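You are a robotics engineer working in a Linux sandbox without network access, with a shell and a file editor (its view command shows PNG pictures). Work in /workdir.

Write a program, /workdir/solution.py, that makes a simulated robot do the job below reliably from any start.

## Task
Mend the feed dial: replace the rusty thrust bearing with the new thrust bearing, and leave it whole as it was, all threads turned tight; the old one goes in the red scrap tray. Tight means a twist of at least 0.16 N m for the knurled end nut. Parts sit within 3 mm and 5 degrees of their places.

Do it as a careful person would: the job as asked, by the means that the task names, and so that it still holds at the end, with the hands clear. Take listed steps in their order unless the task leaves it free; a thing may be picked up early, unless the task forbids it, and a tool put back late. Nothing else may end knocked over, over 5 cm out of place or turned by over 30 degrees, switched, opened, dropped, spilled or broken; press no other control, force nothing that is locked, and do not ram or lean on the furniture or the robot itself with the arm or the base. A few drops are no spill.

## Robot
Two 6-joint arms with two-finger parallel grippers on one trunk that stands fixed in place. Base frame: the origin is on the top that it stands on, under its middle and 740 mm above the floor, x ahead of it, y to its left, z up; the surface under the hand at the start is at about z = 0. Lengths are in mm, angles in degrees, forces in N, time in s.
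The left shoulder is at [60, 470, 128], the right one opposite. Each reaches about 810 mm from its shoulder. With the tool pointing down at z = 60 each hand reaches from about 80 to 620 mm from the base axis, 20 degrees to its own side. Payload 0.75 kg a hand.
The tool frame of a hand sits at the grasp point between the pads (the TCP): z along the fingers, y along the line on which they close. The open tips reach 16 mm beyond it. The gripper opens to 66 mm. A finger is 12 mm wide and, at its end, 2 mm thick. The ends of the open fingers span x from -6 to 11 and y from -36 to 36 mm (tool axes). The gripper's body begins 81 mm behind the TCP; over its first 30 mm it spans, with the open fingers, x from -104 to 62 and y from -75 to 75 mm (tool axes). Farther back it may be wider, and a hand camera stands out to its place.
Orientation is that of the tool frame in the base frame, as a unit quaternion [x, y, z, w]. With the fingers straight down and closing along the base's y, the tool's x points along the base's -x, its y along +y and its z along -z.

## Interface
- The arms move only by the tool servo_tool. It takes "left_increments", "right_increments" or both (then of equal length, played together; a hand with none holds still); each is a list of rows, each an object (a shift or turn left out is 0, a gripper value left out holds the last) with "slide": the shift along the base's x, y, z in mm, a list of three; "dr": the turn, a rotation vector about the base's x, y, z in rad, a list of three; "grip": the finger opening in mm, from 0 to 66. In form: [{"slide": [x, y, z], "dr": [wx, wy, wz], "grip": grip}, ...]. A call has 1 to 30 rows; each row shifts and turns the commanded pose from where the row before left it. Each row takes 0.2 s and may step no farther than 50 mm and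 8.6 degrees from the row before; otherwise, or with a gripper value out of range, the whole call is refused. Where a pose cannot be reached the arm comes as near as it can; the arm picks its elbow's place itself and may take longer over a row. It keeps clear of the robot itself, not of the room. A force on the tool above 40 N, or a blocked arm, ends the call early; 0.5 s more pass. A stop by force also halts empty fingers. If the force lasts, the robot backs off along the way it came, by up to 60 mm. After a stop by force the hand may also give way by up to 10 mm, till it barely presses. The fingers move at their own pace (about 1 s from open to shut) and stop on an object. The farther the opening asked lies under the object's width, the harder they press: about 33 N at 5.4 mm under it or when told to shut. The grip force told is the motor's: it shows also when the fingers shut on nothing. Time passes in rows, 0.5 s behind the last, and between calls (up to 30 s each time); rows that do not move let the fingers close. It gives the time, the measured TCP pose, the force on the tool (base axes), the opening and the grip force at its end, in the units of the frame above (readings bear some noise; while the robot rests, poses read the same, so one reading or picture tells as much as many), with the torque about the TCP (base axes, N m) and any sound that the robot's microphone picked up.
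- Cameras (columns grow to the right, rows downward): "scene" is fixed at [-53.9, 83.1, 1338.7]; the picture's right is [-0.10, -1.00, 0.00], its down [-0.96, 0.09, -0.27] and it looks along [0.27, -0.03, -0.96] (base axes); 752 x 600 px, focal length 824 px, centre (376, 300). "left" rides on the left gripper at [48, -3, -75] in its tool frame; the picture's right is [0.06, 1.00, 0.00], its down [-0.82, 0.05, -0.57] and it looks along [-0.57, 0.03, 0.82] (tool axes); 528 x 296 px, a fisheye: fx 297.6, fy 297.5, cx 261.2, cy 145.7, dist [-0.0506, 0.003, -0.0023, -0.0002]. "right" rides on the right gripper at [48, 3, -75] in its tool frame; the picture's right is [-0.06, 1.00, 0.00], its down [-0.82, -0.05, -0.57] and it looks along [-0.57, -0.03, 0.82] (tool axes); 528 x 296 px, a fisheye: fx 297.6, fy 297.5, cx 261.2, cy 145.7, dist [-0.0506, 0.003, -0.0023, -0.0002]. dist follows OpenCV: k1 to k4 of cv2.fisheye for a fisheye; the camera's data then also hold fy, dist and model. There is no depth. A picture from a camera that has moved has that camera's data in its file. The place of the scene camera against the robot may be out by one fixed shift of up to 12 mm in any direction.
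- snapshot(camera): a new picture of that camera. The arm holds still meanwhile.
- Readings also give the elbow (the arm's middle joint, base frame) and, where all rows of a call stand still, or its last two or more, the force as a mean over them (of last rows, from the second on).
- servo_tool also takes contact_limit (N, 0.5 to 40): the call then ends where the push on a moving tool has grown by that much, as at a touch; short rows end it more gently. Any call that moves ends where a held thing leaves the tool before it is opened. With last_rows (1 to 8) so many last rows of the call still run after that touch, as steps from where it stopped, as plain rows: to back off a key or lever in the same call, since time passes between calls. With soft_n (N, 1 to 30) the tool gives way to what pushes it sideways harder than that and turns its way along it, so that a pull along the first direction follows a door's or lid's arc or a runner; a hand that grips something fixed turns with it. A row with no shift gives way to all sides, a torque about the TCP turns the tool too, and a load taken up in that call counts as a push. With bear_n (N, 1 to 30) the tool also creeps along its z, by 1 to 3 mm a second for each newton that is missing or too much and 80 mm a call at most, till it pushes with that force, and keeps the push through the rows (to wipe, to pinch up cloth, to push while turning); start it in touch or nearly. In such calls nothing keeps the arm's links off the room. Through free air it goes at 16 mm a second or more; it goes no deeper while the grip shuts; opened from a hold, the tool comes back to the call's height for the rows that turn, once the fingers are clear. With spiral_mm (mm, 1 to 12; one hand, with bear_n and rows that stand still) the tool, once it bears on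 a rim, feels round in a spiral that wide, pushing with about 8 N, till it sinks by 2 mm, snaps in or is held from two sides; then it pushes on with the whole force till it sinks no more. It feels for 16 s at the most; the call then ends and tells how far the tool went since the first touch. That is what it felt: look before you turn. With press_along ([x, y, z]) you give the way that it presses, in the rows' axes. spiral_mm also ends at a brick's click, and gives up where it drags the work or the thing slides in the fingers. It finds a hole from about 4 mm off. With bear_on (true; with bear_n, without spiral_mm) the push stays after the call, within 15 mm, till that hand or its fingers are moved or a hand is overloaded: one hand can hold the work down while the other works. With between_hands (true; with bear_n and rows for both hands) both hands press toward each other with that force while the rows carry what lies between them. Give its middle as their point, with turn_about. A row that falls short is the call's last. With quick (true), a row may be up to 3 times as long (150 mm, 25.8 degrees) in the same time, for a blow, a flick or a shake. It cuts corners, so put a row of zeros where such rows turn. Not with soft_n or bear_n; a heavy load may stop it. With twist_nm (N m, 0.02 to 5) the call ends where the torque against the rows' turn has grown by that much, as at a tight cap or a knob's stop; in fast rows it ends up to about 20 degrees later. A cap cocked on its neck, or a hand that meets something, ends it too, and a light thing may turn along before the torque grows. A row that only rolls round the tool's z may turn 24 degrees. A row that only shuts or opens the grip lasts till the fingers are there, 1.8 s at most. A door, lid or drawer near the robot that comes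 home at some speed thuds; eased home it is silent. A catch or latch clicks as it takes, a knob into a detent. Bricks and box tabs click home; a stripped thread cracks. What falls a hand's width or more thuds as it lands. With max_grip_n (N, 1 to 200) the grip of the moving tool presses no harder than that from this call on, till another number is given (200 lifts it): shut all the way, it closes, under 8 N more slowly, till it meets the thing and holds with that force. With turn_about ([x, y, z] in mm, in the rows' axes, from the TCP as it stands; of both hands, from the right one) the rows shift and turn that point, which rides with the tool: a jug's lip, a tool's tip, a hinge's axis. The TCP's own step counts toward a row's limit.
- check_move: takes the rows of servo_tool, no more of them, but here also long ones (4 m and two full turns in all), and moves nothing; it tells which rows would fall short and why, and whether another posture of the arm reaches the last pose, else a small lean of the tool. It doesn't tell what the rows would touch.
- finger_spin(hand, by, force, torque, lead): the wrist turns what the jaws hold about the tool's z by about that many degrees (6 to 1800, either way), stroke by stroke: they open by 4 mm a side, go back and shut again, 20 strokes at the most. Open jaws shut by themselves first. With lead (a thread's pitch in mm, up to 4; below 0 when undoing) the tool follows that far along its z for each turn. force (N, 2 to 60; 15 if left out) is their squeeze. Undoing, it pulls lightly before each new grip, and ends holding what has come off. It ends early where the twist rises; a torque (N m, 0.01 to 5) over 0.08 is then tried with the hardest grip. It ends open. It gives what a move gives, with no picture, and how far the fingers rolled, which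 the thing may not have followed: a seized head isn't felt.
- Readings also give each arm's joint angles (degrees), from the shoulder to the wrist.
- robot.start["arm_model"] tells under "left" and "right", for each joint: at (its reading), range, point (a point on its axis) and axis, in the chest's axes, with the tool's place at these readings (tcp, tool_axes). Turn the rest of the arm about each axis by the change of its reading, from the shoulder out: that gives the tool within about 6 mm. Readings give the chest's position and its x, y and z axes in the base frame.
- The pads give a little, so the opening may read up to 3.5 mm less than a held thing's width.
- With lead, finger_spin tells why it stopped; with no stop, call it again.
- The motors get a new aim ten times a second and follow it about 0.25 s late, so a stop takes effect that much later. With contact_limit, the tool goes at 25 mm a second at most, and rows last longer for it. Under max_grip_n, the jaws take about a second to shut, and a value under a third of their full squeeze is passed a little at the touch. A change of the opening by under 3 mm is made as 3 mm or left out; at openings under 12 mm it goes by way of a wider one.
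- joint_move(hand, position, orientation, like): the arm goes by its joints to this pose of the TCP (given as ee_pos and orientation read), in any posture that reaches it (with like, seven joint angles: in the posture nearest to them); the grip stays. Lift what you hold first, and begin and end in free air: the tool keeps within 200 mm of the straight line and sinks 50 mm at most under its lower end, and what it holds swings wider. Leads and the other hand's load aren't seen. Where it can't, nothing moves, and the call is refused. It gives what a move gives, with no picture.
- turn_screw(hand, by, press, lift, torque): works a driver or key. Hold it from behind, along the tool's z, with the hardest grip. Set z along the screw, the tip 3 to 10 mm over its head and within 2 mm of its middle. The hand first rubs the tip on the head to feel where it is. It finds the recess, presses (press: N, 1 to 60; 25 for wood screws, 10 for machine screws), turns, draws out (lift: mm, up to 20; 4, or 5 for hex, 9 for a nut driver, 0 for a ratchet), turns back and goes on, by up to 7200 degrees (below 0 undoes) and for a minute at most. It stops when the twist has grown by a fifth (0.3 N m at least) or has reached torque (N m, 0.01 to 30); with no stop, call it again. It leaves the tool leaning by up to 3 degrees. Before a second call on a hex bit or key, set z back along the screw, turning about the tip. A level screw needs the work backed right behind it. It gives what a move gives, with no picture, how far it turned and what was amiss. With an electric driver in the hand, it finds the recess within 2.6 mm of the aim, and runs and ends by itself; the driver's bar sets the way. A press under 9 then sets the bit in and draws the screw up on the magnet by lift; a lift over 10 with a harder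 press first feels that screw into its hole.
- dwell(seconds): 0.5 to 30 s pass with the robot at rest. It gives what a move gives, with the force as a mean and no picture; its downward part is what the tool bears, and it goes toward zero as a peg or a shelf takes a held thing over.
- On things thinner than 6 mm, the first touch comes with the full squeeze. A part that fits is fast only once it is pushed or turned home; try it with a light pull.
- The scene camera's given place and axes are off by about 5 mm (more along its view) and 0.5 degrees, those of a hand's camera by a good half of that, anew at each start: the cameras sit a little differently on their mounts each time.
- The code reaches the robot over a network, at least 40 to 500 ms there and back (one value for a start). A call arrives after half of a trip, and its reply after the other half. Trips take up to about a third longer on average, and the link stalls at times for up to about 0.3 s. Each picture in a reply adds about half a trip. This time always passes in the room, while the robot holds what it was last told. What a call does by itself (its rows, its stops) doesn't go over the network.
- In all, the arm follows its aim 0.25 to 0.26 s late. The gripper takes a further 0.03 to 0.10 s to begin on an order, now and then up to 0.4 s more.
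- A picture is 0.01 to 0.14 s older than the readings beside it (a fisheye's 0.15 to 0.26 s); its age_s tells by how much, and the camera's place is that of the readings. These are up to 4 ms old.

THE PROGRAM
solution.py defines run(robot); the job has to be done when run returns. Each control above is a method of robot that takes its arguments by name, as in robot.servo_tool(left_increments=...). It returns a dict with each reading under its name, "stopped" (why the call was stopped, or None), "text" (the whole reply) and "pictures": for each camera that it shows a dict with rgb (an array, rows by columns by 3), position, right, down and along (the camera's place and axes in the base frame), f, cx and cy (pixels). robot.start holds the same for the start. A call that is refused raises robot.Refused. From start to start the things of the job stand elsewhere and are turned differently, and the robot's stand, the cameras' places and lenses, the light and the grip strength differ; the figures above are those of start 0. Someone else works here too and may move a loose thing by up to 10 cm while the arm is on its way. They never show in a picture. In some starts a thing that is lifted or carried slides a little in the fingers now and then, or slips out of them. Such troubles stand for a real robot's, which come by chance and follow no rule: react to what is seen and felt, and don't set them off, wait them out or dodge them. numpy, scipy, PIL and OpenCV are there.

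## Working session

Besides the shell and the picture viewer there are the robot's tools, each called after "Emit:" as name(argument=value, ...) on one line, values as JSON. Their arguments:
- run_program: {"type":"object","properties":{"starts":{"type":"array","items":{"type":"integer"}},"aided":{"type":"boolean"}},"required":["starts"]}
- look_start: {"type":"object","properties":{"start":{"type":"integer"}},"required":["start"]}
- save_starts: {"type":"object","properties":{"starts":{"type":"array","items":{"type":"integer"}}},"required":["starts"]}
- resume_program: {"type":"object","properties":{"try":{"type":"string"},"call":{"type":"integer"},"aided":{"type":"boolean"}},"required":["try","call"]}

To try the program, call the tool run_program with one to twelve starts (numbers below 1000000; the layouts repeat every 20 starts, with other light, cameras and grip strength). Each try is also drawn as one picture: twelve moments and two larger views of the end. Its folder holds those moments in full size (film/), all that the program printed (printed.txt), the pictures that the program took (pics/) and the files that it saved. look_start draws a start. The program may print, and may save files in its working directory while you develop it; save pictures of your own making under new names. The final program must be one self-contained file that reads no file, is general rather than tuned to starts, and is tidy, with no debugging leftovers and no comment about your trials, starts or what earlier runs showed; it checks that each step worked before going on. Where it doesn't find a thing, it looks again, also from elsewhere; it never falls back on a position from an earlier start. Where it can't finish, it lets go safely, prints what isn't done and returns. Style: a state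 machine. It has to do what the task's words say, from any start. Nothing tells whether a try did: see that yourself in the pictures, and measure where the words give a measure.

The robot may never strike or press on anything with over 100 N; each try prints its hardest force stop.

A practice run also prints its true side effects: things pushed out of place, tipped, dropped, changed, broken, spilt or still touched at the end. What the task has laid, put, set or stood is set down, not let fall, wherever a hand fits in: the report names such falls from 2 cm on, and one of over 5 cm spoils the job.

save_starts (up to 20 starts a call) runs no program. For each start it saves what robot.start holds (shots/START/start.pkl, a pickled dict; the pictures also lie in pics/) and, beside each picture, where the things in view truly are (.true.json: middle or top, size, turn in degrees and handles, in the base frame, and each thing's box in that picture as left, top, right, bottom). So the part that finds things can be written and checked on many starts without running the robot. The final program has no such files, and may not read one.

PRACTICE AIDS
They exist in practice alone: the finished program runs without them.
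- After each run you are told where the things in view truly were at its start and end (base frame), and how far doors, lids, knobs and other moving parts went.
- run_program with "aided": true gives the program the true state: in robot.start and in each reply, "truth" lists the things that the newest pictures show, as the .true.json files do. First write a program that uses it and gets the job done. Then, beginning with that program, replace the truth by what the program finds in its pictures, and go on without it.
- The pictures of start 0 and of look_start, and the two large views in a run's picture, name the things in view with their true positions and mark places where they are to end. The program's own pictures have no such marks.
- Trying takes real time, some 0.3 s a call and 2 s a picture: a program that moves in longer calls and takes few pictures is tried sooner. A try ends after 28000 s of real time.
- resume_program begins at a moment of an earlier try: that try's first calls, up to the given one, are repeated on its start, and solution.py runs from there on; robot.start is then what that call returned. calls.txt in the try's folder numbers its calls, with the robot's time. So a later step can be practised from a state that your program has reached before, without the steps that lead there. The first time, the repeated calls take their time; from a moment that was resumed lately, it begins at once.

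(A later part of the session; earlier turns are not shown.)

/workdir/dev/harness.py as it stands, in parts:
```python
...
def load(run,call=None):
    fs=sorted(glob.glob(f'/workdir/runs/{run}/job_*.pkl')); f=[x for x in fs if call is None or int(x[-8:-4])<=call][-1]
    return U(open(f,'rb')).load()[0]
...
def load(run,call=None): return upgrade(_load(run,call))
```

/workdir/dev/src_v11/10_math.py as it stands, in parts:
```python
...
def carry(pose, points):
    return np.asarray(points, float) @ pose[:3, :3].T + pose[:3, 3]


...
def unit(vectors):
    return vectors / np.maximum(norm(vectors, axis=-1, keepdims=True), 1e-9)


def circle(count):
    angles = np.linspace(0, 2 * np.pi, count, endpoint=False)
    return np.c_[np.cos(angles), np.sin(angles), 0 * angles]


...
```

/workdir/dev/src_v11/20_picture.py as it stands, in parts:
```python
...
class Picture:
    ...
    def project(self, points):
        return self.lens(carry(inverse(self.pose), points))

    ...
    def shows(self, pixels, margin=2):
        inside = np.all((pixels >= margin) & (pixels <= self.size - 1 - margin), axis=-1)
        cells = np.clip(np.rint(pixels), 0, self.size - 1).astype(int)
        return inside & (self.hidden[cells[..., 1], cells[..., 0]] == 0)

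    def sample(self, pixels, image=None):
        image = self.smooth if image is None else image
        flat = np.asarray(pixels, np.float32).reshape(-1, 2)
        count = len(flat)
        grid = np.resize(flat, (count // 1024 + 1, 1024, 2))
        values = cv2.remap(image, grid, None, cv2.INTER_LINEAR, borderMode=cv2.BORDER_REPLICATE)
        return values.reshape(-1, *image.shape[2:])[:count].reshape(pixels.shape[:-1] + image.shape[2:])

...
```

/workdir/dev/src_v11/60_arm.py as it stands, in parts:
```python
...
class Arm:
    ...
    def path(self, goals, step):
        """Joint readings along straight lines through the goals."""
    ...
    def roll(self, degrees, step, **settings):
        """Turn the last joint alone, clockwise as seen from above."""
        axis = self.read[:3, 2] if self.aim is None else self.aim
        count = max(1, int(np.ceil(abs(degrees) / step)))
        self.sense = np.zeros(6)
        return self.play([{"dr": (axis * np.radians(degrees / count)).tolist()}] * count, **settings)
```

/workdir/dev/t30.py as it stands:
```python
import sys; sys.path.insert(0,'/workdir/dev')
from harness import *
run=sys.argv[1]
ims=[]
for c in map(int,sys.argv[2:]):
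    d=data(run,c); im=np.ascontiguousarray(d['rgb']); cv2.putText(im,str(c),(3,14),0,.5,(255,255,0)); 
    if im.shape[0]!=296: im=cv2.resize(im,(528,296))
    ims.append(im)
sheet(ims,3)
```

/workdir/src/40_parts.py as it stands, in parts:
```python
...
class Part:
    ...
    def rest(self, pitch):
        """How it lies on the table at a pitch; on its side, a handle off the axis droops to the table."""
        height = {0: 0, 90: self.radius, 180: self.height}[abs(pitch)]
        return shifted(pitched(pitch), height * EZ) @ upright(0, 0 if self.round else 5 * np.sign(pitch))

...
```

Emit:
run_program(starts=[300,301,303,305,306,307,311,313], aided=true)

```text
start 300: the program ran to its end; ended at 1698 s after 942 calls; force stops 0; side effects: none; picture: runs/054_start300/film.png
truly, at the start (base frame, mm): new thrust bearing middle [262.0, -99.0, 6.0], turned 177.0 degrees; graduated drum middle [370.0, -30.0, 93.0], turned -90.0 degrees; black lock ring middle [370.0, -30.0, 110.0], turned -90.0 degrees; ball crank middle [370.0, -36.0, 143.0], turned -90.0 degrees; knurled end nut middle [370.0, -30.0, 144.0], turned -90.0 degrees; red scrap tray top [402.0, 232.0, 4.0], turned 7.0 degrees; red scrap tray middle [402.0, 232.0, 13.0], turned -173.0 degrees; feed dial leaflet middle [568.0, -98.0, 133.0], turned -103.0 degrees; blue twist drill middle [300.0, 391.0, 30.0], turned -90.0 degrees; bronze reducing sleeve middle [438.0, 391.0, 30.0], turned -90.0 degrees
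truly, at the end (base frame, mm): graduated drum middle [370.0, -30.0, 93.0], turned -90.0 degrees; black lock ring middle [370.0, -30.0, 110.0], turned -91.0 degrees; ball crank middle [370.0, -36.0, 143.0], turned -90.0 degrees; knurled end nut middle [370.0, -30.0, 144.0], turned 82.0 degrees; rusty thrust bearing middle [402.0, 235.0, 10.0], turned -90.0 degrees; red scrap tray top [402.0, 232.0, 4.0], turned 7.0 degrees; red bar stop middle [309.0, 447.0, 30.0], turned -90.0 degrees; blue twist drill middle [300.0, 391.0, 30.0], turned -90.0 degrees; green countersink middle [309.0, 503.0, 30.0], turned -90.0 degrees; yellow center drill middle [311.0, 559.0, 30.0], turned -90.0 degrees; tooling board middle [355.0, 475.0, 15.0], turned -90.0 degrees; bronze reducing sleeve middle [438.0, 447.0, 30.0], turned -90.0 degrees; bronze reducing sleeve middle [438.0, 391.0, 30.0], turned -90.0 degrees; bronze reducing sleeve middle [438.0, 503.0, 30.0], turned -90.0 degrees; bronze reducing sleeve middle [438.0, 559.0, 30.0], turned -90.0 degrees; red scrap tray middle [402.0, 232.0, 13.0], turned -173.0 degrees
due {'crank': 2, np.str_('end nut'): 2}
PUT_ON: the crank has slipped out of the fingers
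IDENTIFY: the crank is not seen from close by
PUT_ON: the end nut has slipped out of the fingers
The feed dial has its new bearing, the nut is tight, and the old bearing is in the tray.
calls 942 clock 1698.0 cpu 517

start 301: the program ran to its end; ended at 1429 s after 862 calls; force stops 0; side effects: none; picture: runs/054_start301/film.png
truly, at the start (base frame, mm): new thrust bearing middle [191.0, -11.0, 6.0], turned 87.0 degrees; graduated drum middle [370.0, -30.0, 93.0], turned -90.0 degrees; black lock ring middle [370.0, -30.0, 110.0], turned -90.0 degrees; ball crank middle [370.0, -36.0, 143.0], turned -90.0 degrees; knurled end nut middle [370.0, -30.0, 144.0], turned -90.0 degrees; rusty thrust bearing middle [370.0, -30.0, 76.0], turned -90.0 degrees; red scrap tray top [359.0, 223.0, 4.0], turned 84.0 degrees; red scrap tray middle [359.0, 223.0, 13.0], turned -96.0 degrees; feed dial leaflet middle [588.0, -138.0, 133.0], turned -93.0 degrees; blue twist drill middle [300.0, 391.0, 30.0], turned -90.0 degrees; bronze reducing sleeve middle [438.0, 391.0, 30.0], turned -90.0 degrees; red bar stop middle [309.0, 447.0, 30.0], turned -90.0 degrees
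truly, at the end (base frame, mm): graduated drum middle [370.0, -30.0, 93.0], turned -90.0 degrees; ball crank middle [370.0, -36.0, 143.0], turned -90.0 degrees; knurled end nut middle [370.0, -30.0, 144.0], turned 56.0 degrees; rusty thrust bearing middle [359.0, 224.0, 10.0], turned -45.0 degrees; red scrap tray top [359.0, 223.0, 4.0], turned 84.0 degrees; red bar stop middle [309.0, 447.0, 30.0], turned -90.0 degrees; blue twist drill middle [300.0, 391.0, 30.0], turned -90.0 degrees; green countersink middle [309.0, 503.0, 30.0], turned -90.0 degrees; yellow center drill middle [311.0, 559.0, 30.0], turned -90.0 degrees; tooling board middle [355.0, 475.0, 15.0], turned -90.0 degrees; bronze reducing sleeve middle [438.0, 447.0, 30.0], turned -90.0 degrees; bronze reducing sleeve middle [438.0, 391.0, 30.0], turned -90.0 degrees; bronze reducing sleeve middle [438.0, 503.0, 30.0], turned -90.0 degrees; red scrap tray middle [359.0, 223.0, 13.0], turned -96.0 degrees
due {'crank': 2, np.str_('new bearing'): 1}
PICK_UP: the rusty bearing has slipped out of the fingers
PUT_ON: the new bearing has slipped out of the fingers
PUT_ON: the crank has slipped out of the fingers
The feed dial has its new bearing, the nut is tight, and the old bearing is in the tray.
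calls 862 clock 1428.5 cpu 271

start 303: the program ran to its end; ended at 1339 s after 842 calls; force stops 0; side effects: none; picture: runs/054_start303/film.png
truly, at the start (base frame, mm): new thrust bearing middle [378.0, -164.0, 6.0], turned -58.0 degrees; graduated drum middle [370.0, -30.0, 93.0], turned -90.0 degrees; black lock ring middle [370.0, -30.0, 110.0], turned -90.0 degrees; ball crank middle [370.0, -36.0, 143.0], turned -90.0 degrees; knurled end nut middle [370.0, -30.0, 144.0], turned -90.0 degrees; red scrap tray top [340.0, 164.0, 4.0], turned 71.0 degrees; red scrap tray middle [340.0, 164.0, 13.0], turned -109.0 degrees; feed dial leaflet middle [608.0, -132.0, 133.0], turned -88.0 degrees; blue twist drill middle [300.0, 391.0, 30.0], turned -90.0 degrees
truly, at the end (base frame, mm): new thrust bearing middle [370.0, -30.0, 76.0], turned -88.0 degrees; graduated drum middle [370.0, -30.0, 93.0], turned -90.0 degrees; black lock ring middle [370.0, -30.0, 110.0], turned -143.0 degrees; ball crank middle [370.0, -36.0, 143.0], turned -89.0 degrees; knurled end nut middle [370.0, -30.0, 144.0], turned 12.0 degrees; rusty thrust bearing middle [339.0, 165.0, 10.0], turned -30.0 degrees; red scrap tray top [340.0, 164.0, 4.0], turned 71.0 degrees; red bar stop middle [309.0, 447.0, 30.0], turned -90.0 degrees; blue twist drill middle [300.0, 391.0, 30.0], turned -90.0 degrees; green countersink middle [309.0, 503.0, 30.0], turned -90.0 degrees; tooling board middle [355.0, 475.0, 15.0], turned -90.0 degrees; bronze reducing sleeve middle [438.0, 447.0, 30.0], turned -90.0 degrees; bronze reducing sleeve middle [438.0, 391.0, 30.0], turned -90.0 degrees; bronze reducing sleeve middle [438.0, 503.0, 30.0], turned -90.0 degrees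; bronze reducing sleeve middle [438.0, 559.0, 30.0], turned -90.0 degrees; red scrap tray middle [340.0, 164.0, 13.0], turned -109.0 degrees
due {np.str_('drum'): 2, np.str_('lock ring'): 2}
UNSCREW: the end nut sticks on the spindle
PUT_ON: the drum has slipped out of the fingers
PUT_ON: the lock ring has slipped out of the fingers
The feed dial has its new bearing, the nut is tight, and the old bearing is in the tray.
calls 842 clock 1338.9 cpu 133

start 305: the program ran to its end; ended at 1394 s after 800 calls; force stops 0; side effects: none; picture: runs/054_start305/film.png
truly, at the start (base frame, mm): new thrust bearing middle [238.0, -106.0, 6.0], turned -114.0 degrees; graduated drum middle [320.0, -180.0, 93.0], turned -90.0 degrees; black lock ring middle [320.0, -180.0, 110.0], turned -90.0 degrees; ball crank middle [320.0, -186.0, 143.0], turned -90.0 degrees; knurled end nut middle [320.0, -180.0, 144.0], turned -90.0 degrees; red scrap tray top [324.0, 84.0, 4.0], turned 78.0 degrees; yellow center drill middle [261.0, 409.0, 30.0], turned -90.0 degrees; bronze reducing sleeve middle [388.0, 409.0, 30.0], turned -90.0 degrees; green countersink middle [259.0, 353.0, 30.0], turned -90.0 degrees; bronze reducing sleeve middle [388.0, 353.0, 30.0], turned -90.0 degrees; red bar stop middle [259.0, 297.0, 30.0], turned -90.0 degrees; tooling board middle [305.0, 325.0, 15.0], turned -90.0 degrees; bronze reducing sleeve middle [388.0, 297.0, 30.0], turned -90.0 degrees; blue twist drill middle [250.0, 241.0, 30.0], turned -90.0 degrees; bronze reducing sleeve middle [388.0, 241.0, 30.0], turned -90.0 degrees; feed dial leaflet middle [617.0, -222.0, 133.0], turned -90.0 degrees
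truly, at the end (base frame, mm): new thrust bearing middle [320.0, -180.0, 76.0], turned 125.0 degrees; graduated drum middle [320.0, -180.0, 93.0], turned -90.0 degrees; black lock ring middle [320.0, -180.0, 110.0], turned -50.0 degrees; ball crank middle [320.0, -186.0, 143.0], turned -90.0 degrees; knurled end nut middle [320.0, -180.0, 144.0], turned -5.0 degrees; rusty thrust bearing middle [323.0, 83.0, 10.0], turned 0.0 degrees; red scrap tray top [325.0, 83.0, 4.0], turned 78.0 degrees; yellow center drill middle [261.0, 409.0, 30.0], turned -90.0 degrees; green countersink middle [259.0, 353.0, 30.0], turned -90.0 degrees; red bar stop middle [259.0, 297.0, 30.0], turned -90.0 degrees; bronze reducing sleeve middle [388.0, 409.0, 30.0], turned -90.0 degrees; bronze reducing sleeve middle [388.0, 353.0, 30.0], turned -90.0 degrees; tooling board middle [305.0, 325.0, 15.0], turned -90.0 degrees; blue twist drill middle [250.0, 241.0, 30.0], turned -90.0 degrees; bronze reducing sleeve middle [388.0, 297.0, 30.0], turned -90.0 degrees; bronze reducing sleeve middle [388.0, 241.0, 30.0], turned -90.0 degrees
due {'crank': 2, np.str_('lock ring'): 1}
PARK: the lock ring has slipped out of the fingers
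PUT_ON: the crank has slipped out of the fingers
PICK_UP: the fingers do not get round the crank
The feed dial has its new bearing, the nut is tight, and the old bearing is in the tray.
calls 800 clock 1393.5 cpu 209

start 306: the program ran to its end; ended at 1205 s after 823 calls; force stops 0; side effects: none; picture: runs/054_start306/film.png
truly, at the start (base frame, mm): new thrust bearing middle [375.0, 41.0, 6.0], turned 158.0 degrees; graduated drum middle [370.0, -80.0, 93.0], turned -90.0 degrees; black lock ring middle [370.0, -80.0, 110.0], turned -90.0 degrees; ball crank middle [370.0, -86.0, 143.0], turned -90.0 degrees; knurled end nut middle [370.0, -80.0, 144.0], turned -90.0 degrees; red scrap tray top [214.0, 96.0, 4.0], turned -159.0 degrees; red scrap tray middle [214.0, 96.0, 13.0], turned 21.0 degrees; blue twist drill middle [300.0, 341.0, 30.0], turned -90.0 degrees; bronze reducing sleeve middle [438.0, 341.0, 30.0], turned -90.0 degrees; red bar stop middle [309.0, 397.0, 30.0], turned -90.0 degrees; feed dial leaflet middle [626.0, -190.0, 133.0], turned -100.0 degrees
truly, at the end (base frame, mm): new thrust bearing middle [370.0, -80.0, 76.0], turned 50.0 degrees; graduated drum middle [370.0, -80.0, 93.0], turned -70.0 degrees; black lock ring middle [370.0, -80.0, 110.0], turned -90.0 degrees; ball crank middle [370.0, -86.0, 143.0], turned -90.0 degrees; knurled end nut middle [370.0, -80.0, 144.0], turned 74.0 degrees; rusty thrust bearing middle [213.0, 97.0, 10.0], turned -60.0 degrees; red scrap tray top [214.0, 96.0, 4.0], turned -159.0 degrees; green countersink middle [309.0, 453.0, 30.0], turned -90.0 degrees; red bar stop middle [309.0, 397.0, 30.0], turned -90.0 degrees; yellow center drill middle [311.0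, 509.0, 30.0], turned -90.0 degrees; blue twist drill middle [300.0, 341.0, 30.0], turned -90.0 degrees; tooling board middle [355.0, 425.0, 15.0], turned -90.0 degrees; bronze reducing sleeve middle [438.0, 453.0, 30.0], turned -90.0 degrees; bronze reducing sleeve middle [438.0, 397.0, 30.0], turned -90.0 degrees; bronze reducing sleeve middle [438.0, 509.0, 30.0], turned -90.0 degrees; bronze reducing sleeve middle [438.0, 341.0, 30.0], turned -90.0 degrees
due {np.str_('new bearing'): 1, np.str_('drum'): 1}
PARK: the drum has slipped out of the fingers
PARK: the new bearing has slipped out of the fingers
PICK_UP: the end nut is not seen where it was
The feed dial has its new bearing, the nut is tight, and the old bearing is in the tray.
calls 823 clock 1205.2 cpu 158

start 307: the program ran to its end; ended at 1849 s after 1090 calls; force stops 0; side effects: none; picture: runs/054_start307/film.png
truly, at the start (base frame, mm): new thrust bearing middle [175.0, -136.0, 6.0], turned 64.0 degrees; graduated drum middle [320.0, -80.0, 93.0], turned -90.0 degrees; black lock ring middle [320.0, -80.0, 110.0], turned -90.0 degrees; ball crank middle [320.0, -86.0, 143.0], turned -90.0 degrees; knurled end nut middle [320.0, -80.0, 144.0], turned -90.0 degrees; rusty thrust bearing middle [320.0, -80.0, 76.0], turned -90.0 degrees; red scrap tray top [297.0, 157.0, 4.0], turned 99.0 degrees; green countersink middle [259.0, 453.0, 30.0], turned -90.0 degrees; yellow center drill middle [260.0, 509.0, 30.0], turned -90.0 degrees; bronze reducing sleeve middle [388.0, 453.0, 30.0], turned -90.0 degrees; red bar stop middle [259.0, 397.0, 30.0], turned -90.0 degrees; bronze reducing sleeve middle [388.0, 509.0, 30.0], turned -90.0 degrees; bronze reducing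 sleeve middle [388.0, 397.0, 30.0], turned -90.0 degrees; tooling board middle [305.0, 425.0, 15.0], turned -90.0 degrees; blue twist drill middle [250.0, 341.0, 30.0], turned -90.0 degrees; bronze reducing sleeve middle [388.0, 341.0, 30.0], turned -90.0 degrees
truly, at the end (base frame, mm): new thrust bearing middle [320.0, -80.0, 76.0], turned 46.0 degrees; graduated drum middle [320.0, -80.0, 93.0], turned -94.0 degrees; black lock ring middle [320.0, -80.0, 110.0], turned -96.0 degrees; ball crank middle [320.0, -86.0, 143.0], turned -90.0 degrees; knurled end nut middle [320.0, -80.0, 144.0], turned -64.0 degrees; rusty thrust bearing middle [294.0, 158.0, 10.0], turned -30.0 degrees; red scrap tray top [297.0, 157.0, 4.0], turned 99.0 degrees; green countersink middle [259.0, 453.0, 30.0], turned -90.0 degrees; red bar stop middle [259.0, 397.0, 30.0], turned -90.0 degrees; yellow center drill middle [260.0, 509.0, 30.0], turned -90.0 degrees; blue twist drill middle [250.0, 341.0, 30.0], turned -90.0 degrees; tooling board middle [305.0, 425.0, 15.0], turned -90.0 degrees; bronze reducing sleeve middle [388.0, 453.0, 30.0], turned -90.0 degrees; bronze reducing sleeve middle [388.0, 509.0, 30.0], turned -90.0 degrees; red scrap tray middle [297.0, 157.0, 13.0], turned -81.0 degrees
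due {'crank': 2, np.str_('drum'): 2}
PUT_ON: the drum has slipped out of the fingers
PUT_ON: the drum does not go down the spindle
PUT_ON: the right camera does not make out the dial
PUT_ON: the crank has slipped out of the fingers
PICK_UP: the end nut is not seen where it was
PICK_UP: the fingers do not get round the end nut
PICK_UP: the fingers do not get round the end nut
PICK_UP: the fingers do not get round the end nut
PICK_UP: the fingers do not get round the end nut
The feed dial has its new bearing, the nut is tight, and the old bearing is in the tray.
calls 1090 clock 1848.7 cpu 306

start 311: the program ran to its end; ended at 1416 s after 822 calls; force stops 0; side effects: none; picture: runs/054_start311/film.png
truly, at the start (base frame, mm): new thrust bearing middle [238.0, -48.0, 6.0], turned -35.0 degrees; graduated drum middle [370.0, -80.0, 93.0], turned -90.0 degrees; black lock ring middle [370.0, -80.0, 110.0], turned -90.0 degrees; ball crank middle [370.0, -86.0, 143.0], turned -90.0 degrees; knurled end nut middle [370.0, -80.0, 144.0], turned -90.0 degrees; red scrap tray top [387.0, 164.0, 4.0], turned 69.0 degrees; red scrap tray middle [387.0, 164.0, 13.0], turned -111.0 degrees; feed dial leaflet middle [603.0, -181.0, 133.0], turned -84.0 degrees; blue twist drill middle [300.0, 341.0, 30.0], turned -90.0 degrees; bronze reducing sleeve middle [438.0, 341.0, 30.0], turned -90.0 degrees; red bar stop middle [309.0, 397.0, 30.0], turned -90.0 degrees
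truly, at the end (base frame, mm): new thrust bearing middle [370.0, -80.0, 76.0], turned 179.0 degrees; graduated drum middle [370.0, -80.0, 93.0], turned -90.0 degrees; black lock ring middle [370.0, -80.0, 110.0], turned -90.0 degrees; ball crank middle [370.0, -86.0, 143.0], turned -90.0 degrees; knurled end nut middle [370.0, -80.0, 144.0], turned -150.0 degrees; rusty thrust bearing middle [386.0, 167.0, 10.0], turned -31.0 degrees; red scrap tray top [387.0, 164.0, 4.0], turned 69.0 degrees; green countersink middle [309.0, 453.0, 30.0], turned -90.0 degrees; red bar stop middle [309.0, 397.0, 30.0], turned -90.0 degrees; yellow center drill middle [310.0, 509.0, 30.0], turned -90.0 degrees; blue twist drill middle [300.0, 341.0, 30.0], turned -90.0 degrees; tooling board middle [355.0, 425.0, 15.0], turned -90.0 degrees; bronze reducing sleeve middle [438.0, 397.0, 30.0], turned -90.0 degrees; bronze reducing sleeve middle [438.0, 341.0, 30.0], turned -90.0 degrees; red scrap tray middle [387.0, 164.0, 13.0], turned -111.0 degrees
due {'crank': 2, np.str_('new bearing'): 1}
PUT_ON: the new bearing has slipped out of the fingers
PUT_ON: the crank has slipped out of the fingers
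The feed dial has its new bearing, the nut is tight, and the old bearing is in the tray.
calls 822 clock 1416.4 cpu 261

start 313: the program ran to its end; ended at 1120 s after 678 calls; force stops 0; side effects: none; picture: runs/054_start313/film.png
truly, at the start (base frame, mm): new thrust bearing middle [222.0, -217.0, 6.0], turned -21.0 degrees; graduated drum middle [320.0, -180.0, 93.0], turned -90.0 degrees; black lock ring middle [320.0, -180.0, 110.0], turned -90.0 degrees; ball crank middle [320.0, -186.0, 143.0], turned -90.0 degrees; knurled end nut middle [320.0, -180.0, 144.0], turned -90.0 degrees; rusty thrust bearing middle [320.0, -180.0, 76.0], turned -90.0 degrees; red scrap tray top [325.0, -39.0, 4.0], turned 15.0 degrees; yellow center drill middle [261.0, 409.0, 30.0], turned -90.0 degrees; bronze reducing sleeve middle [388.0, 409.0, 30.0], turned -90.0 degrees; green countersink middle [259.0, 353.0, 30.0], turned -90.0 degrees; bronze reducing sleeve middle [388.0, 353.0, 30.0], turned -90.0 degrees; red bar stop middle [259.0, 297.0, 30.0], turned -90.0 degrees; tooling board middle [305.0, 325.0, 15.0], turned -90.0 degrees; bronze reducing sleeve middle [388.0, 297.0, 30.0], turned -90.0 degrees; blue twist drill middle [250.0, 241.0, 30.0], turned -90.0 degrees; bronze reducing sleeve middle [388.0, 241.0, 30.0], turned -90.0 degrees
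truly, at the end (base frame, mm): new thrust bearing middle [320.0, -180.0, 76.0], turned -141.0 degrees; graduated drum middle [320.0, -180.0, 93.0], turned -90.0 degrees; black lock ring middle [320.0, -180.0, 110.0], turned -90.0 degrees; ball crank middle [320.0, -186.0, 143.0], turned -90.0 degrees; knurled end nut middle [320.0, -180.0, 144.0], turned -16.0 degrees; rusty thrust bearing middle [326.0, -37.0, 10.0], turned -30.0 degrees; red scrap tray top [325.0, -39.0, 4.0], turned 15.0 degrees; yellow center drill middle [261.0, 409.0, 30.0], turned -90.0 degrees; green countersink middle [259.0, 353.0, 30.0], turned -90.0 degrees; red bar stop middle [259.0, 297.0, 30.0], turned -90.0 degrees; bronze reducing sleeve middle [388.0, 409.0, 30.0], turned -90.0 degrees; bronze reducing sleeve middle [388.0, 353.0, 30.0], turned -90.0 degrees; tooling board middle [305.0, 325.0, 15.0], turned -90.0 degrees; blue twist drill middle [250.0, 241.0, 30.0], turned -90.0 degrees; bronze reducing sleeve middle [388.0, 297.0, 30.0], turned -90.0 degrees; bronze reducing sleeve middle [388.0, 241.0, 30.0], turned -90.0 degrees
due {'crank': 1, np.str_('drum'): 1}
PARK: the crank has slipped out of the fingers
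PARK: the drum has slipped out of the fingers
The feed dial has its new bearing, the nut is tight, and the old bearing is in the tray.
calls 678 clock 1120.2 cpu 141
```

```bash
cd /workdir && grep -H "turn_between\|scale views" runs/054_start30[67]/trace.txt | sed -e 's/  */ /g' | cut -c10-150; grep -h turn_between runs/05[234]_*/trace.txt | awk '{print $3,$4,$8}' | tr '\n' ';'; echo; grep "====\|!!!!" runs/054_start307/trace.txt | sed -n '18,70p' | cut -c1-70 | tr '\n' ';'
```

```text
start306/trace.txt:#232 scale views 3 ([370.0, -80.0, 93.0], -90.0, 0)
start306/trace.txt:#513 scale views 3 ([370.0, -80.0, 93.0], -64.0, 180)
start306/trace.txt:#513 turn_between 7.5 0.35 ([370.0, -80.0, 93.0], -64.0, 180)
start306/trace.txt:#544 scale views 3 ([370.0, -80.0, 93.0], -71.0, 180)
start306/trace.txt:#544 turn_between 1.0 0.37 ([370.0, -80.0, 93.0], -71.0, 180)
start307/trace.txt:#226 scale views 3 ([320.0, -80.0, 93.0], -90.0, 0)
start307/trace.txt:#579 scale views 3 ([320.0, -80.0, 93.0], -46.0, 0)
start307/trace.txt:#579 turn_between 45.0 0.54 ([320.0, -80.0, 93.0], -46.0, 0)
start307/trace.txt:#612 scale views 3 ([320.0, -80.0, 93.0], -91.0, 0)
start307/trace.txt:#612 turn_between -1.0 0.89 ([320.0, -80.0, 93.0], -91.0, 0)
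-6.0 0.85 -96.0,;-0.5 0.73 -91.0,;-0.5 0.85 -90.0,;3.5 0.81 -86.0,;1.0 0.86 -89.0,;-1.5 0.79 -91.0,;0.0 0.84 -90.0,;0.0 0.86 -90.0,;1.0 0.83 -89.0,;0.0 0.85 -90.0,;-1.0 0.65 -90.0,;-0.5 0.83 -90.0,;0.0 0.78 -90.0,;-1.5 0.85 -91.0,;0.5 0.71 -90.0,;0.0 0.77 -90.0,;0.0 0.39 -90.0,;-43.5 0.40 -133.0,;0.5 0.90 -90.0,;0.5 0.89 ;7.5 0.35 -64.0,;1.0 0.37 -71.0,;45.0 0.54 -46.0,;-1.0 0.89 -91.0,;0.0 0.81 -90.0,;-68.0 0.58 -158.0,;0.0 0.92 -90.0,;
#355 ==== PUT_ON new bearing t 541.4;#397 ==== PICK_UP drum t 591.2;#410 ==== PUT_ON drum t 609.4;#411 !!!! Setback('the drum has slipped out of the fingers');#411 ==== RECOVER drum t 613.2;#411 ==== SEARCH drum t 613.2;#426 ==== IDENTIFY drum t 638.6;#432 ==== PICK_UP drum t 665.9;#446 ==== PUT_ON drum t 696.4;#478 !!!! Setback('the drum does not go down the spindle');#478 ==== RECOVER drum t 749.9;#483 ==== PUT_ON drum t 756.8;#501 !!!! Setback('the right camera does not make out the dial');#501 ==== RECOVER drum t 783.7;#501 ==== PARK drum t 783.7;#512 ==== PICK_UP drum t 798.4;#533 ==== PUT_ON drum t 829.8;#570 ==== ALIGN drum t 873.8;#603 ==== ALIGN drum t 930.6;#612 ==== PICK_UP lock ring t 948.9;#624 ==== PUT_ON lock ring t 967.7;#653 ==== PICK_UP crank t 1002.0;#668 ==== PUT_ON crank t 1022.2;#669 !!!! Setback('the crank has slipped out of the fingers');#669 ==== RECOVER crank t 1025.8;#669 ==== SEARCH crank t 1025.8;#685 ==== IDENTIFY crank t 1088.1;#691 ==== PICK_UP crank t 1123.8;#704 ==== PUT_ON crank t 1169.6;#736 ==== PICK_UP end nut t 1208.5;#741 !!!! Setback('the end nut is not seen where it was');#741 ==== RECOVER end nut t 1221.8;#752 ==== SEARCH end nut t 1238.8;#788 ==== IDENTIFY end nut t 1329.1;#797 ==== PICK_UP end nut t 1360.9;#807 !!!! Setback('the fingers do not get round the end nut');#807 ==== RECOVER end nut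 t 1383.6;#821 ==== PICK_UP end nut t 1403.0;#829 !!!! Setback('the fingers do not get round the end nut');#829 ==== RECOVER end nut t 1418.4;#840 ==== PICK_UP end nut t 1434.3;#854 !!!! Setback('the fingers do not get round the end nut');#854 ==== RECOVER end nut t 1455.9;#866 ==== PICK_UP end nut t 1473.2;#873 !!!! Setback('the fingers do not get round the end nut');#873 ==== RECOVER end nut t 1487.2;#886 ==== PICK_UP end nut t 1505.5;#916 ==== PARK end nut t 1542.2;#928 ==== IDENTIFY end nut t 1560.4;#935 ==== PICK_UP end nut t 1585.0;#948 ==== PUT_ON end nut t 1612.7;#971 ==== TIGHTEN end nut t 1641.3;#1078 ==== INSPECT end nut t 1815.6;
```

```bash
cd /workdir && grep "drum" runs/054_start306/trace.txt | grep -v POOR | sed -e 's/  */ /g' | cut -c1-150 | sed -n '4,26p'; c=$(grep "close drum" runs/054_start306/trace.txt | awk '{print substr($1,2)}' | tr '\n' ' '); python dev/t30.py 054_start306 $c 232 513
```

```text
#254 ==== PARK drum t 376.6
#254 DROP drum row 3 [ 301.96 -120.36 203.42]
#255 !!!! Setback('the drum has slipped out of the fingers')
#255 ==== RECOVER drum t 378.8
#255 ==== SEARCH drum t 378.8
#258 on dial drum False z 82.0 yaw -0.0 None
#258 on dial drum False z 133.0 yaw -0.0 None
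#261 on dial drum False z 82.0 yaw -0.0 None
#261 on dial drum False z 133.0 yaw -0.0 None
#264 on dial drum False z 82.0 yaw -0.0 None
#264 on dial drum False z 133.0 yaw -0.0 None
#267 leads drum [(61, [272.0, -123.0]), (64, [269.0, -124.0]), (70, [272.0, -120.0])] None
#267 ==== IDENTIFY drum t 394.7
#270 close drum True TABLE pitch 0 [ 272.31 -123.53 0. ] -0 None
#273 close drum True TABLE pitch 0 [ 271.85 -122.55 0. ] -0 None
#455 ==== PICK_UP drum t 673.6
#459 on table drum True pitch 0 [ 273.51 -122.06 0. ] -0.0 None
#463 on table drum True pitch 0 [ 273.24 -121.55 0. ] 0.0 None
#466 on table drum True pitch 0 [ 273.24 -121.24 0. ] 0.0 None
#468 ==== PUT_ON drum t 690.7
#471 load drum in hand [ 2.1 -0.06 23.03] tilt [ 0.05 -0.26] at [ 337.34 -117.68 182.09] yaw 0.0 true ([335.0, -114.0, 194.0], -65.0, 180)
#474 load drum in hand [ 2.79 -0.03 22.81] tilt [ 0.02 -0.27] at [387.96 -73.63 181.47] yaw 0.1 true ([386.0, -70.0, 193.0], -65.0, 180)
#478 load drum in hand [ 2.08 -0.03 23.08] tilt [ 0.21 -0.27] at [371.24 -84.34 158.25] yaw -0.1 true ([369.0, -80.0, 166.0], -64.0, 180)
```

View /workdir/pics/a.png

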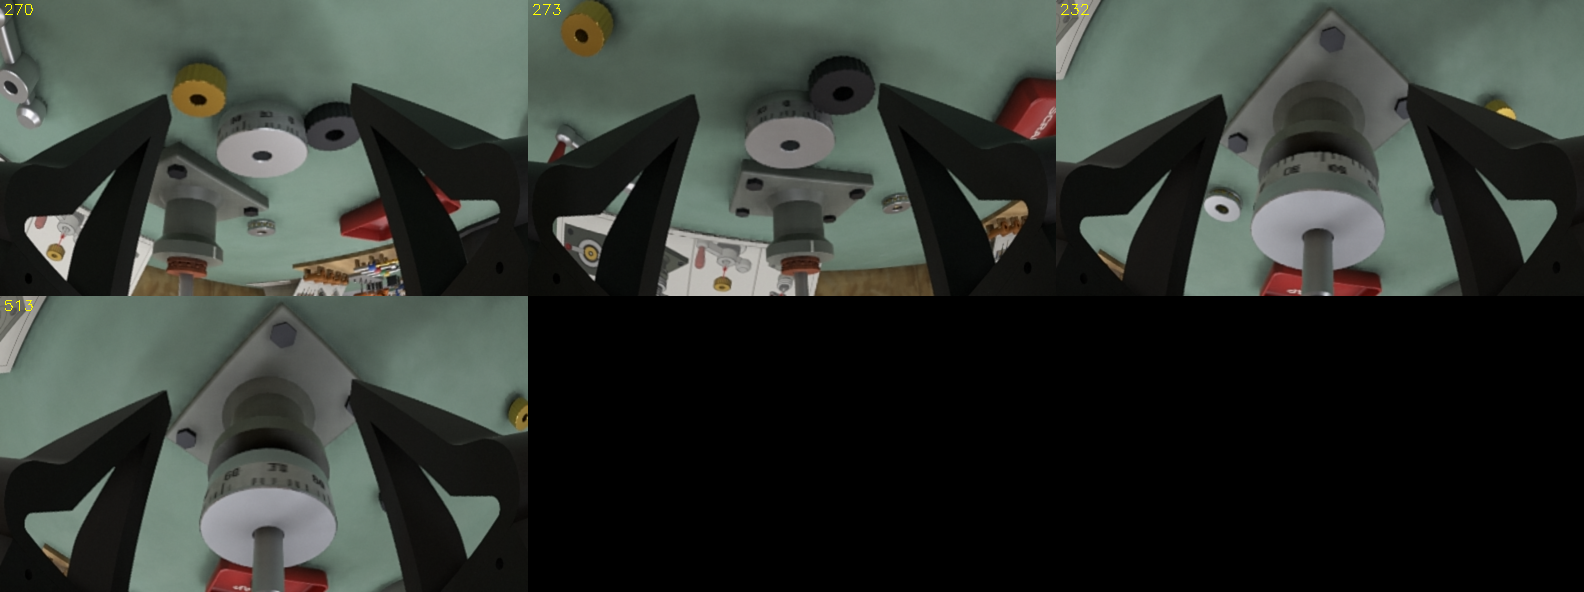

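```bash
cd /workdir && grep -n -B2 -A10 "screens" src/20_picture.py | sed -n 1,50p; grep -n -A12 "def hides" src/20_picture.py; cat > dev/t71.py <<'E'
"""tick ratio on spindle views"""
import sys; sys.path.insert(0,'/workdir/dev')
from harness import *
drum=load('054_start306',500).bench.drum
def ticks(picture,end,stat):
    self=drum
    outward = circle(200)
    points = carry(end, self.radius * outward + np.array([2.5, 3.5, 4.5])[:, None, None] * EZ)
    pixels = picture.project(points)
    facing = (unit(picture.pose[:3, 3] - points[1]) * (outward @ end[:3, :3].T)).sum(1)
    seen = (facing > 0.6 * facing.max()) & picture.shows(pixels[1])
    shade = np.log(picture.sample(pixels, picture.rgb).mean((0, 2)) + 12)
    return stat(abs(2 * shade - np.roll(shade, 2) - np.roll(shade, -2))[seen])
R_=[]
for f in sorted(glob.glob('runs/0*/view_*.pkl')):
    q,pose,t=pickle.load(open(f,'rb')); q.rgb=q.rgb.astype(np.float32)
    R_.append([round(float(ticks(q,pose,s)/ticks(q,pose@drum.rest(180),s)),2) for s in (np.mean,np.median)]+[t and t[2],f[5:]])
R_.sort(); print(len(R_))
for r in R_[:14]: print(r)
print(np.percentile([r[0] for r in R_],[5,25,50,75]))
E
python dev/t71.py
```

```text
144-
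145-
146:def outline(picture, shape, pose, screens=(), step=2.5):
147-    """The visible edge points of a shape: in its frame, as pixels, and their normals."""
148-    eye = carry(inverse(pose), picture.pose[:3, 3])
149-    points, tangents = shape.edges(eye, step * max(norm(eye) - 40, 80) / picture.focal[0])
150-    seen = ~shape.hides(points, eye)
151:    for screen, screen_pose in screens:
152-        into = inverse(screen_pose)
153-        seen &= ~screen.hides(carry(into @ pose, points), carry(into, picture.pose[:3, 3]), 1.0)
154-    pixels = picture.project(carry(pose, points))
155-    along = unit(picture.project(carry(pose, points + 0.1 * tangents)) - pixels)
156-    seen &= picture.shows(pixels)
157-    return points[seen], pixels[seen], (along[:, ::-1] * (1, -1))[seen]
158-
159-
160-def nearest_edges(picture, pixels, normals, reach):
161-    """For each pixel, the offset of the best edge along its normal, and its contrast."""
--
177-
178-
179:def fit_shape(picture, shape, guess, doubt, screens=(), reaches=(5, 3.5, 2.5, 1.5, 1.5), start=None):
180-    """Move a shape from a guess of covariance `doubt` onto the picture's edges."""
181-    pose = guess if start is None else start
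182-    prior = np.linalg.inv(doubt)
183-    probes = np.diag([0.01] * 3 + [1e-4] * 3)
184-    for reach in reaches:
185:        points, pixels, normals = outline(picture, shape, pose, screens)
186-        if len(points) < 8:
187-            return Fit(guess, np.zeros((6, 6)), 0.0, 0)
188-        offsets, contrast = nearest_edges(picture, pixels, normals, reach)
189-        targets = pixels + offsets[:, None] * normals
190-        trust = contrast ** 2 / (contrast ** 2 + 25.0) * (contrast > 2.5)
191-        slopes = np.stack([((picture.project(carry(nudged(pose, probe), points)) - pixels)
192-                            * normals).sum(1) / probe.sum() for probe in probes], 1)
193-        for scale in (0.6 * reach, 0.4 * reach, 0.3 * reach):
194-            misses = ((targets - picture.project(carry(pose, points))) * normals).sum(1)
195-            weights = trust / (1 + (misses / scale) ** 2) ** 2 / max(scale, 1.0) ** 2
--
222-
223-
224:def seek_shape(picture, shape, guess, doubt, screens=(), tries=4):
225-    """Like fit_shape, but first looks for the outline all over the range of the doubt."""
226:    points, pixels, normals = outline(picture, shape, guess, screens)
227-    if len(points) < 8:
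228-        return Fit(guess, np.zeros((6, 6)), 0.0, 0)
229-    middle, eye = carry(guess, points.mean(0)), picture.pose[:3, 3]
230-    arm = lever(middle - guess[:3, 3])[:3]
231-    sway = np.sqrt(np.linalg.eigvalsh(arm @ doubt @ arm.T)[-1]) * picture.focal[0] / norm(middle - eye)
232-    shifts = square_grid(np.clip(2.5 * sway, 4, 60), 2).reshape(-1, 2)
132:    def hides(self, points, eye, margin=-0.3):
133-        hidden = np.zeros(len(points), bool)
134-        ray = eye - points
135-        rise = np.where(abs(ray[:, 2]) < 1e-6, 1e-6, ray[:, 2])
136-        for x, y, radius, foot, top in self.solids:
137-            ends = (np.array([[foot - margin], [top + margin]]) - points[:, 2]) / rise
138-            first, last = np.maximum(ends.min(0), 0), np.minimum(ends.max(0), 1)
139-            offset = points[:, :2] - (x, y)
140-            nearest = -(offset * ray[:, :2]).sum(1) / np.maximum((ray[:, :2] ** 2).sum(1), 1e-9)
141-            passing = offset + np.clip(nearest, first, last)[:, None] * ray[:, :2]
142-            hidden |= (first < last) & (norm(passing, axis=1) < radius + margin)
143-        return hidden
144-
366
[0.03, 0.02, 180, '054_start306/view_0507.pkl']
[0.03, 0.03, 180, '054_start306/view_0538.pkl']
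[0.03, 0.03, 180, '054_start306/view_0541.pkl']
[0.03, 0.04, 180, '054_start306/view_0513.pkl']
[0.03, 0.04, 180, '054_start306/view_0544.pkl']
[0.04, 0.03, 180, '054_start306/view_0510.pkl']
[4.23, 2.71, 0, '040_start301/view_0484.pkl']
[4.23, 3.56, 0, '038_start310/view_0213.pkl']
[4.54, 4.43, 0, '050_start316/view_0521.pkl']
[4.82, 4.52, 0, '050_start316/view_0213.pkl']
[4.84, 4.52, 0, '038_start316/view_0482.pkl']
[4.9, 4.08, 0, '052_start335/view_0200.pkl']
[4.93, 5.19, 0, '050_start322/view_0457.pkl']
[4.95, 2.84, 0, '040_start301/view_0229.pkl']
[ 5.41  8.41 11.12 15.39]
```

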